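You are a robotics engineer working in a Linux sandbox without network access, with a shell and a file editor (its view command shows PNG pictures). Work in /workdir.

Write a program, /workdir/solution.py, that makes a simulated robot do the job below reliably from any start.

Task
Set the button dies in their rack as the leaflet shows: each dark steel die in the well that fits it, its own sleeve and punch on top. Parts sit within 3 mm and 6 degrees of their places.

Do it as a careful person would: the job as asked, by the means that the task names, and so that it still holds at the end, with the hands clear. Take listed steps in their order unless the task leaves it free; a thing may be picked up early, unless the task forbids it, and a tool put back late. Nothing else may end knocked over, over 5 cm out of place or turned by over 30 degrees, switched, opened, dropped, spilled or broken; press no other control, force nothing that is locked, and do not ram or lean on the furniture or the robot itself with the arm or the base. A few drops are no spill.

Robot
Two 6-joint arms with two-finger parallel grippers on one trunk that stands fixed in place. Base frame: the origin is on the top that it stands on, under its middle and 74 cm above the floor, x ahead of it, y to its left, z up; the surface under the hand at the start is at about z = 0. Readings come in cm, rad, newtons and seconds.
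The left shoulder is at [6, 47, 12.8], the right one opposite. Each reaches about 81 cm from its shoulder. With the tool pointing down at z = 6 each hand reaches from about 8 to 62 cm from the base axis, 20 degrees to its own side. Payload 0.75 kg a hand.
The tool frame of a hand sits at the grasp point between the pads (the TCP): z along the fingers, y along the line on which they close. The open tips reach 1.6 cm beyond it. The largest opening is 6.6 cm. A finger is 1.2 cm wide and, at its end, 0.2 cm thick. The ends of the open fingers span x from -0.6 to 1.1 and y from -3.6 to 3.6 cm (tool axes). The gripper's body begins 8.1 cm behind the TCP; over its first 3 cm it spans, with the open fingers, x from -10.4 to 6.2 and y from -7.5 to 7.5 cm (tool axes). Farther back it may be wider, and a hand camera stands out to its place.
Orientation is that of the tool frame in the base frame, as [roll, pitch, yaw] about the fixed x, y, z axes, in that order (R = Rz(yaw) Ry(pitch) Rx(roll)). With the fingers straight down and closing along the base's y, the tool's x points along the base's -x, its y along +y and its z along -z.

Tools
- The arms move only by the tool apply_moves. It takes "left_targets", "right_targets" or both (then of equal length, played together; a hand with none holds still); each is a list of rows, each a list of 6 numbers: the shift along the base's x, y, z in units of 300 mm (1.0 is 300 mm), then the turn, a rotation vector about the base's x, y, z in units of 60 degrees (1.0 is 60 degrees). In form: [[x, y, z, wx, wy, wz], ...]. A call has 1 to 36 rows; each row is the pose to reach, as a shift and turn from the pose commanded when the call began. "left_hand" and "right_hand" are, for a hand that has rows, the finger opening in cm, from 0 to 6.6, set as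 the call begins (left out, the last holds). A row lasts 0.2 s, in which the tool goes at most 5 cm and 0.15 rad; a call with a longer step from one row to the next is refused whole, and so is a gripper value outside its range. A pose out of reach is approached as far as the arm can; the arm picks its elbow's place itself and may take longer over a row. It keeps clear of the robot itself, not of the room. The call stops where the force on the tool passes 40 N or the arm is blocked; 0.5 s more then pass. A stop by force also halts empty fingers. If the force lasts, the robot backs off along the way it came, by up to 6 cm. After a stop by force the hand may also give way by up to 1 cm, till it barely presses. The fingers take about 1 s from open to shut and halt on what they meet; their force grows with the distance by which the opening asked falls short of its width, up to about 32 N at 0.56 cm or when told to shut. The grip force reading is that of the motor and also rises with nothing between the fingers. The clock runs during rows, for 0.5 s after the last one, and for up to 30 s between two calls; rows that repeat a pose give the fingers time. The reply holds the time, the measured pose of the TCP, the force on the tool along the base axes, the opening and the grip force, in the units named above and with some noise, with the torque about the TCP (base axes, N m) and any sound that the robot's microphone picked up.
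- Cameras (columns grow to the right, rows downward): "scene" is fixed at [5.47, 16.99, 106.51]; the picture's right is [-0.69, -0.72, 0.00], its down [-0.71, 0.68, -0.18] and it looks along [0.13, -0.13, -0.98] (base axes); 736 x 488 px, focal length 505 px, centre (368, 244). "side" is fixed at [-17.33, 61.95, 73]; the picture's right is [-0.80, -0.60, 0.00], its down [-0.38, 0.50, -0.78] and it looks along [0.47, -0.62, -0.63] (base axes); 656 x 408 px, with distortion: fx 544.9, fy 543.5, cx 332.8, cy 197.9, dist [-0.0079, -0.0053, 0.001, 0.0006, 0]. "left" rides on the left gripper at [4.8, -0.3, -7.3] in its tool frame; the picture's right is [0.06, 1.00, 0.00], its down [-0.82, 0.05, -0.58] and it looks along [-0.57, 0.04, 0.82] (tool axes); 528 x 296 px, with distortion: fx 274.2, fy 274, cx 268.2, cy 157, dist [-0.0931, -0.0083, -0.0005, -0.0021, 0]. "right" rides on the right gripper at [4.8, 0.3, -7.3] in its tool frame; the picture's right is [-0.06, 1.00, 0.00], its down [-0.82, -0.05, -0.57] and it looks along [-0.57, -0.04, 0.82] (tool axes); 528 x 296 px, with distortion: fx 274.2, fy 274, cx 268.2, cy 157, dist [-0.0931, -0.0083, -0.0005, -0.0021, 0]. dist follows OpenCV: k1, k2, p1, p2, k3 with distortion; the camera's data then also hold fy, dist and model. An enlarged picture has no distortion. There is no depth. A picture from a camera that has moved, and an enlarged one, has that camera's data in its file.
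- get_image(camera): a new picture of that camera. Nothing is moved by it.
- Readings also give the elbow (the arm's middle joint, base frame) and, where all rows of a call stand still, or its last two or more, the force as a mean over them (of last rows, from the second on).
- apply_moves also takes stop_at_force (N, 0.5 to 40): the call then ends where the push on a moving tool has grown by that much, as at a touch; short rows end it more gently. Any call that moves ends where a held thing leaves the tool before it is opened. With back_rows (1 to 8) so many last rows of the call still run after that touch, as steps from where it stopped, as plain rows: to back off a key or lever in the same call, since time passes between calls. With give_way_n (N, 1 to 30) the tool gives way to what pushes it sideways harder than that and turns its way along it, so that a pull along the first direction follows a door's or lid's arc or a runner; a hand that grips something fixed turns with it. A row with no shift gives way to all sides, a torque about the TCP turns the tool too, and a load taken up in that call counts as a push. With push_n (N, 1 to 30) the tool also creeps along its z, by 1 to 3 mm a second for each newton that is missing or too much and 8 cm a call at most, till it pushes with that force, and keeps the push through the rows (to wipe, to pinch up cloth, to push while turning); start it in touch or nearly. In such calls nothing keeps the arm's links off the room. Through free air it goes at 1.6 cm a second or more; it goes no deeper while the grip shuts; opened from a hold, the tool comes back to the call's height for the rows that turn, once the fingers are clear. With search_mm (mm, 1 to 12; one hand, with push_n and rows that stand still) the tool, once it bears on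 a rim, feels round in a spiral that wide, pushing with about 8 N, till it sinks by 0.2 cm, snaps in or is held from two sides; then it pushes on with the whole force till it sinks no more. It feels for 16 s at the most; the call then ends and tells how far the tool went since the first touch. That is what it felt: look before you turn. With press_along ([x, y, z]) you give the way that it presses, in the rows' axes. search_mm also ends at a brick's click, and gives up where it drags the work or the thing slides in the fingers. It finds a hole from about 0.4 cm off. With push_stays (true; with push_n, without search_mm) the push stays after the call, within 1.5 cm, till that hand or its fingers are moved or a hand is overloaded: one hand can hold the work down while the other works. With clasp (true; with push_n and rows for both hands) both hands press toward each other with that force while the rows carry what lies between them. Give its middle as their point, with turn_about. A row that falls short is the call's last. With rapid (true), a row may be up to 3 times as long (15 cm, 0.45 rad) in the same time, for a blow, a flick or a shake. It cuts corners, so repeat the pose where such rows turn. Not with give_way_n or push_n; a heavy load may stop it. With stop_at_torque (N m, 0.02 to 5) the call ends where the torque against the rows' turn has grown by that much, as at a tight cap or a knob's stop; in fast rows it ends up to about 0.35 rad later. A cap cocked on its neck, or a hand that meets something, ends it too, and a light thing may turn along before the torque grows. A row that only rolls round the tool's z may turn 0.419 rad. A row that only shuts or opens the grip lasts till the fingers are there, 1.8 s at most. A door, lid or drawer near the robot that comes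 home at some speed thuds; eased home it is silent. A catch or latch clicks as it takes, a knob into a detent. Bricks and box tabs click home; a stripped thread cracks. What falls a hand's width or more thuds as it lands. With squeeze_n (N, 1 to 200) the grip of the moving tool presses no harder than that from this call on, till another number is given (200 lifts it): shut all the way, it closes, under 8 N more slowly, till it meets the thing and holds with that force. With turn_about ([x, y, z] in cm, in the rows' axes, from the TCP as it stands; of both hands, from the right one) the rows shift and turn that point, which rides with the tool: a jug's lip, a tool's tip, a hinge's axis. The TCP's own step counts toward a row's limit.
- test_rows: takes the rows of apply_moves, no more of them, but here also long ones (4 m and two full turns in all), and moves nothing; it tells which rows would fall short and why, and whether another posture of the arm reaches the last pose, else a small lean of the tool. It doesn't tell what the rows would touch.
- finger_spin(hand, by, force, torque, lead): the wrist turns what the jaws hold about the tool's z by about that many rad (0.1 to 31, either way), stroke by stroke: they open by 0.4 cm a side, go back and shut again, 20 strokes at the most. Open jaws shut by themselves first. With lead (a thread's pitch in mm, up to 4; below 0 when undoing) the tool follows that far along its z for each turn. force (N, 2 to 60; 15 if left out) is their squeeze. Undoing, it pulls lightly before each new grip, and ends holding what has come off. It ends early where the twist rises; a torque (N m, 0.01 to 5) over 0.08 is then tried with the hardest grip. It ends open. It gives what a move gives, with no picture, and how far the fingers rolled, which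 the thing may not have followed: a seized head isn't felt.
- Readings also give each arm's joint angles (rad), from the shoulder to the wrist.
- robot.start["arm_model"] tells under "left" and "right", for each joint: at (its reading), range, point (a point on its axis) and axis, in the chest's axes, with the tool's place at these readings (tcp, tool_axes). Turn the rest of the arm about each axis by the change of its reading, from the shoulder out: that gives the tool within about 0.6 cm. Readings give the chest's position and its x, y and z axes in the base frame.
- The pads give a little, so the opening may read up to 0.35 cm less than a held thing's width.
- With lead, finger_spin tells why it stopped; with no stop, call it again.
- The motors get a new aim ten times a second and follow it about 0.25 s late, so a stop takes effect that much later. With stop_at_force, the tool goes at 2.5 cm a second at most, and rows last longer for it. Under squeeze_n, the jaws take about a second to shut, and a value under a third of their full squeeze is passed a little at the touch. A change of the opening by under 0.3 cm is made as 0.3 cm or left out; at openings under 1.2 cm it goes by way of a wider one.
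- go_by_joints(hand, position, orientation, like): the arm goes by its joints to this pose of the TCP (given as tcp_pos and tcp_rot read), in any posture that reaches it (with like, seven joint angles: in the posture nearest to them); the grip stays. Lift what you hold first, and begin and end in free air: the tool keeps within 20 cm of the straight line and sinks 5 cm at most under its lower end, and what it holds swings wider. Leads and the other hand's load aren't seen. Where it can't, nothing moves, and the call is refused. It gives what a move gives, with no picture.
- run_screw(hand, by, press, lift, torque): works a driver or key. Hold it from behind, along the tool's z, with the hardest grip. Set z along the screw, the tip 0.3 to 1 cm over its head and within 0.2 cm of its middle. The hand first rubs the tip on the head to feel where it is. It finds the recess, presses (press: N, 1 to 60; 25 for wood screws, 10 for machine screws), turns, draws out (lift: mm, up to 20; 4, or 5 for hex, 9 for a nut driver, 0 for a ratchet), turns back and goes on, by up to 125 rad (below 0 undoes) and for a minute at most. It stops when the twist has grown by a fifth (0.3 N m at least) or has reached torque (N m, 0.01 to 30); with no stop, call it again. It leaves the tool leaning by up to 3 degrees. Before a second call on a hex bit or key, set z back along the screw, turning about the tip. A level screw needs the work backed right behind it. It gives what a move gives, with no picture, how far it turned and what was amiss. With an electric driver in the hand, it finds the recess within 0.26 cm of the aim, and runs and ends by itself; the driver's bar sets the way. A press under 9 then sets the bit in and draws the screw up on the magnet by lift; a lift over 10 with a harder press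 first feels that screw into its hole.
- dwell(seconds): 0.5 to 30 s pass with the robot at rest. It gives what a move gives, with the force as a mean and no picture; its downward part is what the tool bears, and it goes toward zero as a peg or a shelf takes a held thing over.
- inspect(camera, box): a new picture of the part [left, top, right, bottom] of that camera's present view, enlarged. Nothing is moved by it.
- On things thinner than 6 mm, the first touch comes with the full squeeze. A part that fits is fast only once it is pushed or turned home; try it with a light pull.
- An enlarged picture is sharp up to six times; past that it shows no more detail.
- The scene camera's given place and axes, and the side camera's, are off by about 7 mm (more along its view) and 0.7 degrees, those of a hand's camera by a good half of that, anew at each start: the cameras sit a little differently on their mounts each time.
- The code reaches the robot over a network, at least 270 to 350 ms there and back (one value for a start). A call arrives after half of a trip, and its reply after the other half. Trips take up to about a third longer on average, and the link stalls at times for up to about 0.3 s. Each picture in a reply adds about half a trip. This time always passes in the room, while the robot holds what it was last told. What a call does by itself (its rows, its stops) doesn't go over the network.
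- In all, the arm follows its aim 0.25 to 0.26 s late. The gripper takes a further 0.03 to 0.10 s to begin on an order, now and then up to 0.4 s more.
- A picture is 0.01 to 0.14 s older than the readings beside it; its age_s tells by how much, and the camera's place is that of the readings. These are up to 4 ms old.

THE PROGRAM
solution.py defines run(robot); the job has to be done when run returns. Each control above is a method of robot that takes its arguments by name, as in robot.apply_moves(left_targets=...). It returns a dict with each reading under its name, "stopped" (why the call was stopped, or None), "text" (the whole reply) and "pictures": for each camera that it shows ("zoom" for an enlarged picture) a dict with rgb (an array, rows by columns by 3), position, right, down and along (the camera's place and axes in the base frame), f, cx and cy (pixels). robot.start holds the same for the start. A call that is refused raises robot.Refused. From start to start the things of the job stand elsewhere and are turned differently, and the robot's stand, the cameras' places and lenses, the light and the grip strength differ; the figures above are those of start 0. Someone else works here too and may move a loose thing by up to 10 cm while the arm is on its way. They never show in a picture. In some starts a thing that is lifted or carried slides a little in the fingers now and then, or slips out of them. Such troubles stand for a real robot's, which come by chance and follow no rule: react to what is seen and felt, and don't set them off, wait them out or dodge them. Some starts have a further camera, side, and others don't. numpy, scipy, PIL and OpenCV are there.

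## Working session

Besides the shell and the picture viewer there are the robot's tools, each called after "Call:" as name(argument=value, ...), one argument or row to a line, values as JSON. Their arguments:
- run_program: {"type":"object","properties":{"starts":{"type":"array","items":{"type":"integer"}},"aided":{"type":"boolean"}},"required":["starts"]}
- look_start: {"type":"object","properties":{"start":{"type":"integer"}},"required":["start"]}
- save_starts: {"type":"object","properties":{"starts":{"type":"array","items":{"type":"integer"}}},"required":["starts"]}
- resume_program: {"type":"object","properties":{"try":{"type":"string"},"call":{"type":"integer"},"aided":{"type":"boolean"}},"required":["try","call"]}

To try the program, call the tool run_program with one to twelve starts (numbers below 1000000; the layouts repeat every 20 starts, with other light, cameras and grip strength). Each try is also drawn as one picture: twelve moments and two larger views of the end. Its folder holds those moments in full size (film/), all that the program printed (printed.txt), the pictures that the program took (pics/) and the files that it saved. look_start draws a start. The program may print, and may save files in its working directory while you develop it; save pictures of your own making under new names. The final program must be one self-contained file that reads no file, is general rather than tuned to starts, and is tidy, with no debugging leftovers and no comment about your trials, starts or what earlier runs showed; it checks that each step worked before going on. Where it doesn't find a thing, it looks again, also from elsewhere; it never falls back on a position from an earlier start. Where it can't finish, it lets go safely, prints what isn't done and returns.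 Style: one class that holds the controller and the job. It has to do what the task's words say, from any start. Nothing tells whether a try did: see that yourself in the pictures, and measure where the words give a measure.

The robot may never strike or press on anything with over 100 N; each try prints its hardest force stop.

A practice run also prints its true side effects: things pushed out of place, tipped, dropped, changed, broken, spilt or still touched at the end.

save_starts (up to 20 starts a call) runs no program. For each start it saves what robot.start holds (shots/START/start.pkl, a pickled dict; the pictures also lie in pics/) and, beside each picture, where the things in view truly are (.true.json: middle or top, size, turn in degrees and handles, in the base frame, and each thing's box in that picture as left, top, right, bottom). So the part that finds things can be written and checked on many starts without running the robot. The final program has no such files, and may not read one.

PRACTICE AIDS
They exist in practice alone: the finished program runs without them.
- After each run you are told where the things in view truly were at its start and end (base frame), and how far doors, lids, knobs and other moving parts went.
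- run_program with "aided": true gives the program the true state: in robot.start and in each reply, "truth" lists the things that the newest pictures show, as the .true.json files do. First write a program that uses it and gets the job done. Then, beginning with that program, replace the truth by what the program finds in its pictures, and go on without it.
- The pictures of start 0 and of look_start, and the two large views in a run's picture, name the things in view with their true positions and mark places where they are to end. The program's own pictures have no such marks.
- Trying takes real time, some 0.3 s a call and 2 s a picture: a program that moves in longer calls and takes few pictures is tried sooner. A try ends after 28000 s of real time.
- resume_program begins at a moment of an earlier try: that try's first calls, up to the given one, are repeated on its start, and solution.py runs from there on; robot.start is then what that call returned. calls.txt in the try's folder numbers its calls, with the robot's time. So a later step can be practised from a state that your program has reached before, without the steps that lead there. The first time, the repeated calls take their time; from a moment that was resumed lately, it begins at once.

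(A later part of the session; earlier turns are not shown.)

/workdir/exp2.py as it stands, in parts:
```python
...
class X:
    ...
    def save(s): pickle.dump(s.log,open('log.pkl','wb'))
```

Call:
run_program(
  starts=[330,331,332,333,334,335,336,337,338,339],
  aided=false,
)

```text
start 330: the program ran to its end; ended at 664 s after 367 calls; force stops 0; side effects: none; picture: runs/031_start330/film.png
truly, at the start (base frame, cm): tiny button die middle [24.1, 18.2, 2.9], turned 91.0 degrees; tiny die sleeve middle [41.6, 15.1, 2.4], turned 170.0 degrees; tiny die punch middle [40.7, -8.4, 2.6], turned -162.0 degrees; small button die middle [38.0, -28.2, 2.9], turned -90.0 degrees; small die sleeve middle [23.9, 24.6, 2.4], turned -39.0 degrees; small die punch middle [39.1, -13.2, 2.6], turned -169.0 degrees; medium button die middle [36.2, 31.8, 2.9], turned 14.0 degrees; medium die sleeve middle [23.3, -33.4, 2.4], turned -19.0 degrees; medium die punch middle [34.5, 17.9, 2.6], turned 82.0 degrees; large button die middle [41.9, -21.7, 2.9], turned 118.0 degrees; large die sleeve middle [30.0, -28.2, 2.4], turned -90.0 degrees; large die punch middle [21.0, 31.0, 2.6], turned 50.0 degrees; giant button die middle [30.0, -21.4, 2.9], turned -90.0 degrees; giant die sleeve middle [20.5, 0.9, 2.4], turned -79.0 degrees; giant die punch middle [29.2, -36.0, 2.6], turned -87.0 degrees; die rack middle [30.0, -2.0, 2.3], turned -90.0 degrees
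truly, at the end (base frame, cm): tiny button die middle [30.7, 9.4, 3.9], turned 61.0 degrees; tiny die sleeve middle [30.7, 9.4, 5.8], turned 169.0 degrees; tiny die punch middle [30.7, 9.3, 7.1], turned -163.0 degrees; small button die middle [30.6, 4.7, 3.9], turned -31.0 degrees; small die sleeve middle [30.6, 4.7, 5.8], turned -84.0 degrees; small die punch middle [30.6, 4.7, 7.1], turned -124.0 degrees; medium button die middle [30.6, -0.4, 3.9], turned -46.0 degrees; medium die sleeve middle [30.7, -0.3, 5.8], turned 72.0 degrees; medium die punch middle [30.7, -0.3, 7.1], turned 38.0 degrees; large button die middle [30.6, -6.0, 3.9], turned 133.0 degrees; large die sleeve middle [30.6, -6.0, 5.8], turned -45.0 degrees; large die punch middle [30.6, -6.0, 7.1], turned 5.0 degrees; giant button die middle [30.5, -12.2, 3.9], turned -46.0 degrees; giant die sleeve middle [30.5, -12.2, 5.8], turned -19.0 degrees; giant die punch middle [30.5, -12.2, 7.1], turned 78.0 degrees; small t-shirt middle [33.8, -50.0, 3.2], its own corners (two of the hem, then the upper outer ends) [[24.0, -52.9, 0.6], [32.9, -54.2, 0.2], [40.9, -57.2, 0.3], [30.3, -40.6, 0.1]], the middle of its top edge [43.7, -46.5, 1.0], 23% lying open
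All dies, sleeves and punches are in the rack.

start 331: the program ran to its end; ended at 902 s after 483 calls; force stops 0; side effects: none; picture: runs/031_start331/film.png
truly, at the start (base frame, cm): tiny button die middle [46.7, 21.9, 2.9], turned 8.0 degrees; tiny die sleeve middle [43.6, 2.4, 2.4], turned 175.0 degrees; tiny die punch middle [28.1, -2.4, 2.6], turned -13.0 degrees; small button die middle [27.2, -19.1, 2.9], turned -58.0 degrees; small die sleeve middle [25.6, 24.5, 2.4], turned -114.0 degrees; small die punch middle [27.1, -6.9, 2.6], turned -109.0 degrees; medium button die middle [30.1, 32.6, 2.9], turned -116.0 degrees; medium die sleeve middle [42.0, -19.4, 2.4], turned -176.0 degrees; medium die punch middle [49.1, 16.6, 1.6], turned -134.0 degrees; large button die middle [44.3, 8.0, 2.9], turned -90.0 degrees; large die sleeve middle [35.0, -18.2, 2.4], turned -90.0 degrees; large die punch middle [29.5, 40.5, 2.6], turned -26.0 degrees; giant button die middle [35.0, -11.4, 2.9], turned -90.0 degrees; giant die sleeve middle [45.9, 38.1, 2.4], turned 42.0 degrees; giant die punch middle [43.0, -25.0, 2.6], turned -90.0 degrees; die rack middle [35.0, 8.0, 2.3], turned -90.0 degrees
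truly, at the end (base frame, cm): tiny button die middle [35.6, 19.3, 3.9], turned -7.0 degrees; tiny die sleeve middle [35.6, 19.3, 5.8], turned 115.0 degrees; tiny die punch middle [35.5, 19.3, 7.1], turned -59.0 degrees; small button die middle [35.6, 14.7, 3.9], turned -89.0 degrees; small die sleeve middle [35.6, 14.7, 5.8], turned -160.0 degrees; small die punch middle [35.6, 14.7, 7.1], turned -171.0 degrees; medium button die middle [35.6, 9.5, 3.9], turned -177.0 degrees; medium die sleeve middle [35.6, 9.6, 5.8], turned 93.0 degrees; medium die punch middle [35.6, 9.6, 7.1], turned -141.0 degrees; large button die middle [35.6, 3.9, 3.9], turned -121.0 degrees; large die sleeve middle [35.6, 3.9, 5.8], turned -46.0 degrees; large die punch middle [35.6, 3.9, 7.1], turned -101.0 degrees; giant button die middle [35.6, -2.2, 3.9], turned -46.0 degrees; giant die sleeve middle [35.6, -2.2, 5.8], turned -33.0 degrees; giant die punch middle [35.6, -2.3, 7.1], turned -31.0 degrees; small t-shirt middle [38.8, -40.0, 3.2], its own corners (two of the hem, then the upper outer ends) [[29.0, -42.9, 0.6], [37.9, -44.2, 0.2], [45.9, -47.3, 0.3], [35.3, -30.6, 0.1]], the middle of its top edge [48.7, -36.5, 1.0], 23% lying open
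All dies, sleeves and punches are in the rack.

start 332: the program ran to its end; ended at 833 s after 452 calls; force stops 0; side effects: none; picture: runs/031_start332/film.png
truly, at the start (base frame, cm): tiny button die middle [16.6, 16.6, 2.9], turned 10.0 degrees; tiny die sleeve middle [40.0, -16.9, 1.3], turned -90.0 degrees; tiny die punch middle [28.9, -21.7, 2.6], turned 31.0 degrees; small button die middle [36.8, -29.6, 2.9], turned 151.0 degrees; small die sleeve middle [19.1, 22.7, 2.4], turned 34.0 degrees; small die punch middle [35.1, -7.6, 2.6], turned 147.0 degrees; medium button die middle [23.8, 33.1, 2.9], turned -110.0 degrees; medium die sleeve middle [35.7, -35.7, 2.4], turned 108.0 degrees; medium die punch middle [35.8, 8.9, 2.6], turned 151.0 degrees; large button die middle [34.6, 0.4, 2.9], turned 3.0 degrees; large die sleeve middle [25.0, -28.2, 2.4], turned -90.0 degrees; large die punch middle [30.6, 36.4, 1.8], turned 3.0 degrees; giant button die middle [16.1, -16.9, 2.9], turned -149.0 degrees; giant die sleeve middle [33.0, 24.2, 2.4], turned -90.0 degrees; giant die punch middle [17.3, -30.9, 2.6], turned 77.0 degrees; die rack middle [25.0, -2.0, 2.3], turned -90.0 degrees
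truly, at the end (base frame, cm): tiny button die middle [25.6, 9.5, 3.9], turned -5.0 degrees; tiny die sleeve middle [25.6, 9.5, 5.8], turned 72.0 degrees; tiny die punch middle [25.6, 9.5, 7.1], turned 76.0 degrees; small button die middle [25.6, 4.8, 3.9], turned -165.0 degrees; small die sleeve middle [25.6, 4.8, 5.8], turned 4.0 degrees; small die punch middle [25.6, 4.8, 7.1], turned 162.0 degrees; medium button die middle [25.6, -0.5, 3.9], turned -155.0 degrees; medium die sleeve middle [25.6, -0.4, 5.8], turned -176.0 degrees; medium die punch middle [25.6, -0.4, 7.1], turned 136.0 degrees; large button die middle [25.7, -6.1, 3.9], turned -10.0 degrees; large die sleeve middle [25.6, -6.0, 5.8], turned -45.0 degrees; large die punch middle [25.6, -6.1, 7.1], turned -114.0 degrees; giant button die middle [25.7, -12.2, 3.9], turned -118.0 degrees; giant die sleeve middle [25.6, -12.2, 5.8], turned -14.0 degrees; giant die punch middle [25.6, -12.2, 7.1], turned 107.0 degrees; small t-shirt middle [28.8, -50.0, 3.2], its own corners (two of the hem, then the upper outer ends) [[19.0, -52.9, 0.6], [27.9, -54.2, 0.2], [35.9, -57.2, 0.3], [25.3, -40.6, 0.1]], the middle of its top edge [38.7, -46.5, 1.0], 23% lying open
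397 s, tiny sleeve: it slipped out of the fingers
436 s, tiny sleeve: it slipped out of the fingers
All dies, sleeves and punches are in the rack.

start 333: the program ran to its end; ended at 963 s after 487 calls; force stops 0; side effects: none; picture: runs/031_start333/film.png
truly, at the start (base frame, cm): tiny button die middle [46.1, -4.7, 2.9], turned -85.0 degrees; tiny die sleeve middle [45.6, 3.2, 2.4], turned 14.0 degrees; tiny die punch middle [46.0, -27.2, 2.6], turned -167.0 degrees; small button die middle [41.0, -33.2, 2.9], turned 176.0 degrees; small die sleeve middle [25.7, -3.4, 2.4], turned -65.0 degrees; small die punch middle [48.9, -12.7, 1.3], turned 78.0 degrees; medium button die middle [27.6, 32.4, 1.8], turned 1.0 degrees; medium die sleeve middle [31.9, -41.0, 2.4], turned 12.0 degrees; medium die punch middle [27.4, 4.1, 2.6], turned 170.0 degrees; large button die middle [45.6, 11.1, 2.9], turned -68.0 degrees; large die sleeve middle [27.4, -34.5, 2.4], turned 66.0 degrees; large die punch middle [47.1, 28.2, 2.6], turned 121.0 degrees; giant button die middle [29.5, -26.4, 2.9], turned 8.0 degrees; giant die sleeve middle [28.6, 21.0, 2.4], turned 151.0 degrees; giant die punch middle [43.0, -40.0, 2.6], turned -90.0 degrees; die rack middle [35.0, -7.0, 2.3], turned -90.0 degrees
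truly, at the end (base frame, cm): tiny button die middle [35.7, 4.4, 3.9], turned 7.0 degrees; tiny die sleeve middle [35.7, 4.4, 5.8], turned -15.0 degrees; tiny die punch middle [35.7, 4.4, 7.1], turned -92.0 degrees; small button die middle [35.7, -0.3, 3.9], turned -140.0 degrees; small die sleeve middle [35.7, -0.2, 5.8], turned -19.0 degrees; small die punch middle [35.7, -0.2, 7.1], turned 16.0 degrees; medium button die middle [35.6, -5.4, 3.9], turned -8.0 degrees; medium die sleeve middle [35.6, -5.5, 5.8], turned 164.0 degrees; medium die punch middle [35.6, -5.5, 7.1], turned -114.0 degrees; large button die middle [35.6, -11.0, 3.9], turned -67.0 degrees; large die sleeve middle [35.6, -11.1, 5.8], turned 126.0 degrees; large die punch middle [35.6, -11.1, 7.1], turned 121.0 degrees; giant button die middle [35.6, -17.2, 3.9], turned 52.0 degrees; giant die sleeve middle [35.6, -17.3, 5.8], turned 142.0 degrees; giant die punch middle [35.6, -17.3, 7.1], turned -15.0 degrees; small t-shirt middle [38.8, -55.0, 3.2], its own corners (two of the hem, then the upper outer ends) [[29.0, -57.9, 0.6], [37.9, -59.2, 0.2], [45.9, -62.3, 0.3], [35.3, -45.6, 0.1]], the middle of its top edge [48.7, -51.5, 1.0], 23% lying open
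92 s, tiny die: it isn't where it was
477 s, giant sleeve: it slipped out of the fingers
All dies, sleeves and punches are in the rack.

start 334: the program ran to its end; ended at 1102 s after 546 calls; force stops 0; side effects: none; picture: runs/031_start334/film.png
truly, at the start (base frame, cm): tiny button die middle [38.3, 22.8, 2.9], turned 56.0 degrees; tiny die sleeve middle [44.8, -9.9, 2.4], turned 86.0 degrees; tiny die punch middle [43.0, -16.4, 2.6], turned -90.0 degrees; small button die middle [39.9, -22.7, 2.9], turned 77.0 degrees; small die sleeve middle [29.1, 29.1, 2.4], turned 82.0 degrees; small die punch middle [44.3, -5.0, 2.6], turned -90.0 degrees; medium button die middle [25.7, 14.7, 2.9], turned 103.0 degrees; medium die sleeve middle [40.2, -30.3, 2.4], turned 170.0 degrees; medium die punch middle [43.6, 19.5, 2.6], turned 159.0 degrees; large button die middle [46.5, 6.4, 2.9], turned -146.0 degrees; large die sleeve middle [46.4, -30.9, 2.4], turned 61.0 degrees; large die punch middle [31.9, 40.6, 1.8], turned 179.0 degrees; giant button die middle [35.0, -16.4, 2.9], turned -90.0 degrees; giant die sleeve middle [42.0, 40.1, 2.0], turned -31.0 degrees; giant die punch middle [28.5, -26.5, 2.6], turned -154.0 degrees; die rack middle [35.0, 3.0, 2.3], turned -90.0 degrees
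truly, at the end (base frame, cm): tiny button die middle [35.6, 14.4, 3.9], turned -6.0 degrees; tiny die sleeve middle [35.6, 14.4, 5.8], turned 57.0 degrees; tiny die punch middle [35.6, 14.4, 7.1], turned -61.0 degrees; small button die middle [35.6, 9.7, 3.9], turned 79.0 degrees; small die sleeve middle [35.5, 9.7, 5.8], turned 43.0 degrees; small die punch middle [35.5, 9.7, 7.1], turned 4.0 degrees; medium button die middle [35.5, 4.6, 3.9], turned 72.0 degrees; medium die sleeve middle [35.5, 4.6, 5.8], turned -25.0 degrees; medium die punch middle [35.5, 4.6, 7.1], turned 129.0 degrees; large button die middle [35.5, -1.1, 3.9], turned -39.0 degrees; large die sleeve middle [35.5, -1.1, 5.8], turned 135.0 degrees; large die punch middle [35.5, -1.1, 7.1], turned 139.0 degrees; giant button die middle [35.6, -7.2, 3.9], turned -46.0 degrees; giant die sleeve middle [35.5, -7.2, 5.8], turned -66.0 degrees; giant die punch middle [35.5, -7.3, 7.1], turned -96.0 degrees; small t-shirt middle [38.8, -45.0, 3.2], its own corners (two of the hem, then the upper outer ends) [[29.0, -47.9, 0.6], [37.9, -49.2, 0.2], [45.9, -52.3, 0.3], [35.3, -35.6, 0.1]], the middle of its top edge [48.7, -41.5, 1.0], 23% lying open
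232 s, giant die: it slipped out of the fingers
946 s, small punch: it slipped out of the fingers
All dies, sleeves and punches are in the rack.

start 335: the program ran to its end; ended at 942 s after 476 calls; force stops 0; side effects: none; picture: runs/031_start335/film.png
truly, at the start (base frame, cm): tiny button die middle [47.0, 13.9, 2.9], turned 29.0 degrees; tiny die sleeve middle [46.7, 8.2, 2.4], turned 97.0 degrees; tiny die punch middle [46.0, -4.5, 2.6], turned -50.0 degrees; small button die middle [43.6, -14.4, 2.9], turned -36.0 degrees; small die sleeve middle [30.5, 40.0, 2.4], turned -177.0 degrees; small die punch middle [43.2, 3.2, 2.6], turned -89.0 degrees; medium button die middle [25.5, 37.6, 2.9], turned -14.0 degrees; medium die sleeve middle [38.9, -24.2, 2.4], turned -54.0 degrees; medium die punch middle [27.2, 8.1, 2.6], turned -169.0 degrees; large button die middle [27.7, 29.6, 2.9], turned -105.0 degrees; large die sleeve middle [26.2, -22.4, 2.4], turned 33.0 degrees; large die punch middle [46.8, 30.9, 2.6], turned -106.0 degrees; giant button die middle [28.1, -13.6, 2.9], turned 121.0 degrees; giant die sleeve middle [38.3, 34.1, 2.4], turned -12.0 degrees; giant die punch middle [50.1, -25.2, 2.0], turned -94.0 degrees; die rack middle [35.0, 8.0, 2.3], turned -90.0 degrees
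truly, at the end (base frame, cm): tiny button die middle [35.7, 19.4, 3.9], turned 14.0 degrees; tiny die sleeve middle [35.7, 19.3, 5.8], turned 101.0 degrees; tiny die punch middle [35.7, 19.3, 7.1], turned -65.0 degrees; small button die middle [35.7, 14.7, 3.9], turned -51.0 degrees; small die sleeve middle [35.7, 14.7, 5.8], turned 107.0 degrees; small die punch middle [35.7, 14.6, 7.1], turned 16.0 degrees; medium button die middle [35.6, 9.6, 3.9], turned -89.0 degrees; medium die sleeve middle [35.6, 9.6, 5.8], turned -99.0 degrees; medium die punch middle [35.6, 9.6, 7.1], turned 115.0 degrees; large button die middle [35.6, 4.0, 3.9], turned -150.0 degrees; large die sleeve middle [35.6, 4.0, 5.8], turned 77.0 degrees; large die punch middle [35.6, 4.0, 7.1], turned -122.0 degrees; giant button die middle [35.5, -2.2, 3.9], turned 150.0 degrees; giant die sleeve middle [35.5, -2.3, 5.8], turned -86.0 degrees; giant die punch middle [35.5, -2.3, 7.1], turned 58.0 degrees; small t-shirt middle [38.8, -40.0, 3.2], its own corners (two of the hem, then the upper outer ends) [[29.0, -42.9, 0.6], [37.9, -44.2, 0.2], [45.9, -47.3, 0.3], [35.3, -30.6, 0.1]], the middle of its top edge [48.7, -36.5, 1.0], 23% lying open
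560 s, medium sleeve: the fingers didn't close on it
577 s, medium sleeve: it isn't where it was
All dies, sleeves and punches are in the rack.

start 336: the program ran to its end; ended at 1007 s after 517 calls; force stops 0; side effects: none; picture: runs/031_start336/film.png
truly, at the start (base frame, cm): tiny button die middle [26.5, 18.4, 2.9], turned 64.0 degrees; tiny die sleeve middle [27.2, 5.5, 2.4], turned -16.0 degrees; tiny die punch middle [42.6, -15.7, 2.6], turned 167.0 degrees; small button die middle [43.0, -28.2, 2.9], turned -90.0 degrees; small die sleeve middle [34.5, 22.8, 2.4], turned 122.0 degrees; small die punch middle [44.0, 17.8, 2.6], turned 73.0 degrees; medium button die middle [25.5, 24.1, 2.9], turned -93.0 degrees; medium die sleeve middle [34.4, -30.5, 2.4], turned 135.0 degrees; medium die punch middle [43.1, 9.5, 2.6], turned -14.0 degrees; large button die middle [44.3, -2.0, 2.9], turned -90.0 degrees; large die sleeve middle [25.7, -26.2, 2.4], turned -79.0 degrees; large die punch middle [50.5, 34.1, 1.8], turned -33.0 degrees; giant button die middle [35.0, -21.4, 2.9], turned -90.0 degrees; giant die sleeve middle [31.1, 30.4, 2.4], turned 156.0 degrees; giant die punch middle [46.8, -34.2, 2.6], turned -141.0 degrees; die rack middle [35.0, -2.0, 2.3], turned -90.0 degrees
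truly, at the end (base frame, cm): tiny button die middle [35.6, 9.3, 3.9], turned 37.0 degrees; tiny die sleeve middle [35.6, 9.3, 5.8], turned -106.0 degrees; tiny die punch middle [35.6, 9.3, 7.1], turned -163.0 degrees; small button die middle [35.6, 4.7, 3.9], turned -18.0 degrees; small die sleeve middle [35.6, 4.7, 5.8], turned 76.0 degrees; small die punch middle [35.6, 4.7, 7.1], turned -34.0 degrees; medium button die middle [35.6, -0.4, 3.9], turned -139.0 degrees; medium die sleeve middle [35.6, -0.5, 5.8], turned -173.0 degrees; medium die punch middle [35.6, -0.5, 7.1], turned -75.0 degrees; large button die middle [35.6, -6.0, 3.9], turned -46.0 degrees; large die sleeve middle [35.6, -6.0, 5.8], turned -45.0 degrees; large die punch middle [35.5, -6.0, 7.1], turned -7.0 degrees; giant button die middle [35.6, -12.2, 3.9], turned -46.0 degrees; giant die sleeve middle [35.5, -12.2, 5.8], turned -143.0 degrees; giant die punch middle [35.5, -12.2, 7.1], turned -67.0 degrees; small t-shirt middle [38.8, -50.0, 3.2], its own corners (two of the hem, then the upper outer ends) [[29.0, -52.9, 0.6], [37.9, -54.2, 0.2], [45.9, -57.3, 0.3], [35.3, -40.6, 0.1]], the middle of its top edge [48.7, -46.5, 1.0], 23% lying open
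79 s, tiny die: it slipped out of the fingers
393 s, large sleeve: it slipped out of the fingers
824 s, small punch: it slipped out of the fingers
All dies, sleeves and punches are in the rack.

start 337: the program ran to its end; ended at 765 s after 408 calls; force stops 0; side effects: none; picture: runs/031_start337/film.png
truly, at the start (base frame, cm): tiny button die middle [40.6, 7.0, 2.9], turned -53.0 degrees; tiny die sleeve middle [22.8, -10.2, 2.4], turned -161.0 degrees; tiny die punch middle [22.2, -21.1, 2.6], turned -93.0 degrees; small button die middle [22.0, -26.1, 2.9], turned 117.0 degrees; small die sleeve middle [25.3, 31.0, 2.4], turned 127.0 degrees; small die punch middle [40.3, 0.0, 2.6], turned -120.0 degrees; medium button die middle [38.9, 33.2, 2.9], turned -38.0 degrees; medium die sleeve middle [20.1, -32.4, 2.4], turned 166.0 degrees; medium die punch middle [38.0, 17.4, 2.6], turned -90.0 degrees; large button die middle [21.2, -1.5, 2.9], turned -142.0 degrees; large die sleeve middle [38.7, -27.3, 2.4], turned 3.0 degrees; large die punch middle [23.5, 20.5, 2.6], turned 42.0 degrees; giant button die middle [30.0, -21.4, 2.9], turned -90.0 degrees; giant die sleeve middle [32.5, 32.2, 2.4], turned -5.0 degrees; giant die punch middle [38.0, -35.0, 2.6], turned -90.0 degrees; die rack middle [30.0, -2.0, 2.3], turned -90.0 degrees
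truly, at the end (base frame, cm): tiny button die middle [30.6, 9.4, 3.9], turned -67.0 degrees; tiny die sleeve middle [30.5, 9.4, 5.8], turned -56.0 degrees; tiny die punch middle [30.5, 9.4, 7.1], turned -109.0 degrees; small button die middle [30.6, 4.8, 3.9], turned 146.0 degrees; small die sleeve middle [30.6, 4.8, 5.8], turned 81.0 degrees; small die punch middle [30.6, 4.8, 7.1], turned -151.0 degrees; medium button die middle [30.5, -0.4, 3.9], turned -98.0 degrees; medium die sleeve middle [30.5, -0.4, 5.8], turned -149.0 degrees; medium die punch middle [30.5, -0.4, 7.1], turned -136.0 degrees; large button die middle [30.6, -6.1, 3.9], turned -82.0 degrees; large die sleeve middle [30.5, -6.1, 5.8], turned 64.0 degrees; large die punch middle [30.5, -6.1, 7.1], turned 13.0 degrees; giant button die middle [30.6, -12.3, 3.9], turned -60.0 degrees; giant die sleeve middle [30.5, -12.3, 5.8], turned 53.0 degrees; giant die punch middle [30.5, -12.3, 7.1], turned -12.0 degrees; small t-shirt middle [33.8, -50.0, 3.2], its own corners (two of the hem, then the upper outer ends) [[24.0, -52.9, 0.6], [32.9, -54.2, 0.2], [40.9, -57.2, 0.3], [30.3, -40.6, 0.1]], the middle of its top edge [43.7, -46.5, 1.0], 23% lying open
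530 s, medium punch: it slipped out of the fingers
All dies, sleeves and punches are in the rack.

start 338: the program ran to its end; ended at 718 s after 382 calls; force stops 0; side effects: none; picture: runs/031_start338/film.png
truly, at the start (base frame, cm): tiny button die middle [41.8, 17.5, 2.9], turned -74.0 degrees; tiny die sleeve middle [37.5, -0.9, 2.4], turned -68.0 degrees; tiny die punch middle [38.1, -7.2, 2.6], turned 107.0 degrees; small button die middle [38.4, -26.7, 2.9], turned 86.0 degrees; small die sleeve middle [20.2, 9.9, 2.4], turned -86.0 degrees; small die punch middle [33.5, -21.8, 2.6], turned -33.0 degrees; medium button die middle [40.5, 23.7, 2.9], turned 165.0 degrees; medium die sleeve middle [21.3, -32.9, 2.4], turned 107.0 degrees; medium die punch middle [21.4, 19.7, 2.6], turned 141.0 degrees; large button die middle [38.9, 11.2, 2.9], turned -90.0 degrees; large die sleeve middle [21.0, -23.6, 2.4], turned 128.0 degrees; large die punch middle [36.9, 33.4, 2.6], turned -157.0 degrees; giant button die middle [21.4, 2.9, 2.9], turned -76.0 degrees; giant die sleeve middle [20.3, 29.1, 2.4], turned -76.0 degrees; giant die punch middle [30.3, -34.9, 2.6], turned -70.0 degrees; die rack middle [30.0, -2.0, 2.3], turned -90.0 degrees
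truly, at the end (base frame, cm): tiny button die middle [30.6, 9.4, 3.9], turned -74.0 degrees; tiny die sleeve middle [30.6, 9.3, 5.8], turned 21.0 degrees; tiny die punch middle [30.6, 9.3, 7.1], turned 152.0 degrees; small button die middle [30.6, 4.7, 3.9], turned 146.0 degrees; small die sleeve middle [30.5, 4.7, 5.8], turned -103.0 degrees; small die punch middle [30.5, 4.7, 7.1], turned 10.0 degrees; medium button die middle [30.5, -0.4, 3.9], turned 105.0 degrees; medium die sleeve middle [30.5, -0.4, 5.8], turned 166.0 degrees; medium die punch middle [30.5, -0.5, 7.1], turned 112.0 degrees; large button die middle [30.6, -6.0, 3.9], turned -149.0 degrees; large die sleeve middle [30.5, -6.1, 5.8], turned 171.0 degrees; large die punch middle [30.5, -6.1, 7.1], turned 143.0 degrees; giant button die middle [30.6, -12.2, 3.9], turned -136.0 degrees; giant die sleeve middle [30.5, -12.2, 5.8], turned -2.0 degrees; giant die punch middle [30.5, -12.3, 7.1], turned 95.0 degrees; small t-shirt middle [33.8, -50.0, 3.2], its own corners (two of the hem, then the upper outer ends) [[24.0, -52.9, 0.6], [32.9, -54.2, 0.2], [40.9, -57.2, 0.3], [30.3, -40.6, 0.1]], the middle of its top edge [43.7, -46.5, 1.0], 23% lying open
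All dies, sleeves and punches are in the rack.

start 339: the program ran to its end; ended at 925 s after 502 calls; force stops 0; side effects: none; picture: runs/031_start339/film.png
truly, at the start (base frame, cm): tiny button die middle [35.0, 22.4, 2.9], turned -90.0 degrees; tiny die sleeve middle [26.7, -6.5, 2.4], turned -36.0 degrees; tiny die punch middle [45.2, -4.1, 2.6], turned -93.0 degrees; small button die middle [29.1, -28.5, 2.9], turned 97.0 degrees; small die sleeve middle [41.3, 42.2, 1.5], turned -6.0 degrees; small die punch middle [27.4, 5.1, 2.6], turned -152.0 degrees; medium button die middle [28.9, 25.8, 2.9], turned 40.0 degrees; medium die sleeve middle [45.0, -19.3, 2.4], turned 56.0 degrees; medium die punch middle [43.7, 20.8, 2.6], turned 175.0 degrees; large button die middle [44.1, 11.6, 2.9], turned 80.0 degrees; large die sleeve middle [36.2, -26.3, 2.4], turned 35.0 degrees; large die punch middle [28.4, 37.4, 2.6], turned -145.0 degrees; giant button die middle [33.7, -18.6, 2.9], turned 31.0 degrees; giant die sleeve middle [47.0, 31.1, 2.4], turned 119.0 degrees; giant die punch middle [25.8, -22.0, 2.6], turned 45.0 degrees; die rack middle [35.0, 3.0, 2.3], turned -90.0 degrees
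truly, at the end (base frame, cm): tiny button die middle [35.6, 14.3, 3.9], turned -136.0 degrees; tiny die sleeve middle [35.6, 14.3, 5.8], turned 83.0 degrees; tiny die punch middle [35.6, 14.3, 7.1], turned -123.0 degrees; small button die middle [35.6, 9.7, 3.9], turned 82.0 degrees; small die sleeve middle [35.5, 9.7, 5.8], turned -150.0 degrees; small die punch middle [35.5, 9.7, 7.1], turned 134.0 degrees; medium button die middle [35.5, 4.6, 3.9], turned -5.0 degrees; medium die sleeve middle [35.5, 4.5, 5.8], turned 131.0 degrees; medium die punch middle [35.5, 4.5, 7.1], turned 116.0 degrees; large button die middle [35.5, -1.1, 3.9], turned 6.0 degrees; large die sleeve middle [35.5, -1.0, 5.8], turned 96.0 degrees; large die punch middle [35.5, -1.0, 7.1], turned 141.0 degrees; giant button die middle [35.6, -7.2, 3.9], turned 77.0 degrees; giant die sleeve middle [35.6, -7.3, 5.8], turned 105.0 degrees; giant die punch middle [35.6, -7.3, 7.1], turned 90.0 degrees; small t-shirt middle [38.8, -45.0, 3.2], its own corners (two of the hem, then the upper outer ends) [[29.0, -47.9, 0.6], [37.9, -49.2, 0.2], [45.9, -52.3, 0.3], [35.3, -35.6, 0.1]], the middle of its top edge [48.7, -41.5, 1.0], 23% lying open
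593 s, large punch: it isn't where it was
632 s, large punch: it isn't where it was
668 s, large punch: it isn't where it was
All dies, sleeves and punches are in the rack.
```

```bash
cd /workdir && md5sum solution.py runs/031_start*/solution.py | awk '{print $1}' | sort | uniq -c && cp solution.py solution_wiggle.py && python3 ends.py 031 && python3 -c "
from PIL import Image
im=Image.open('view/ends031.png'); im.resize((im.width*3//4,im.height*3//4),Image.LANCZOS).save('view/ends031_small.png')"
```

```text
     11 6c36975754a225cd1efb4814c9891cae
```

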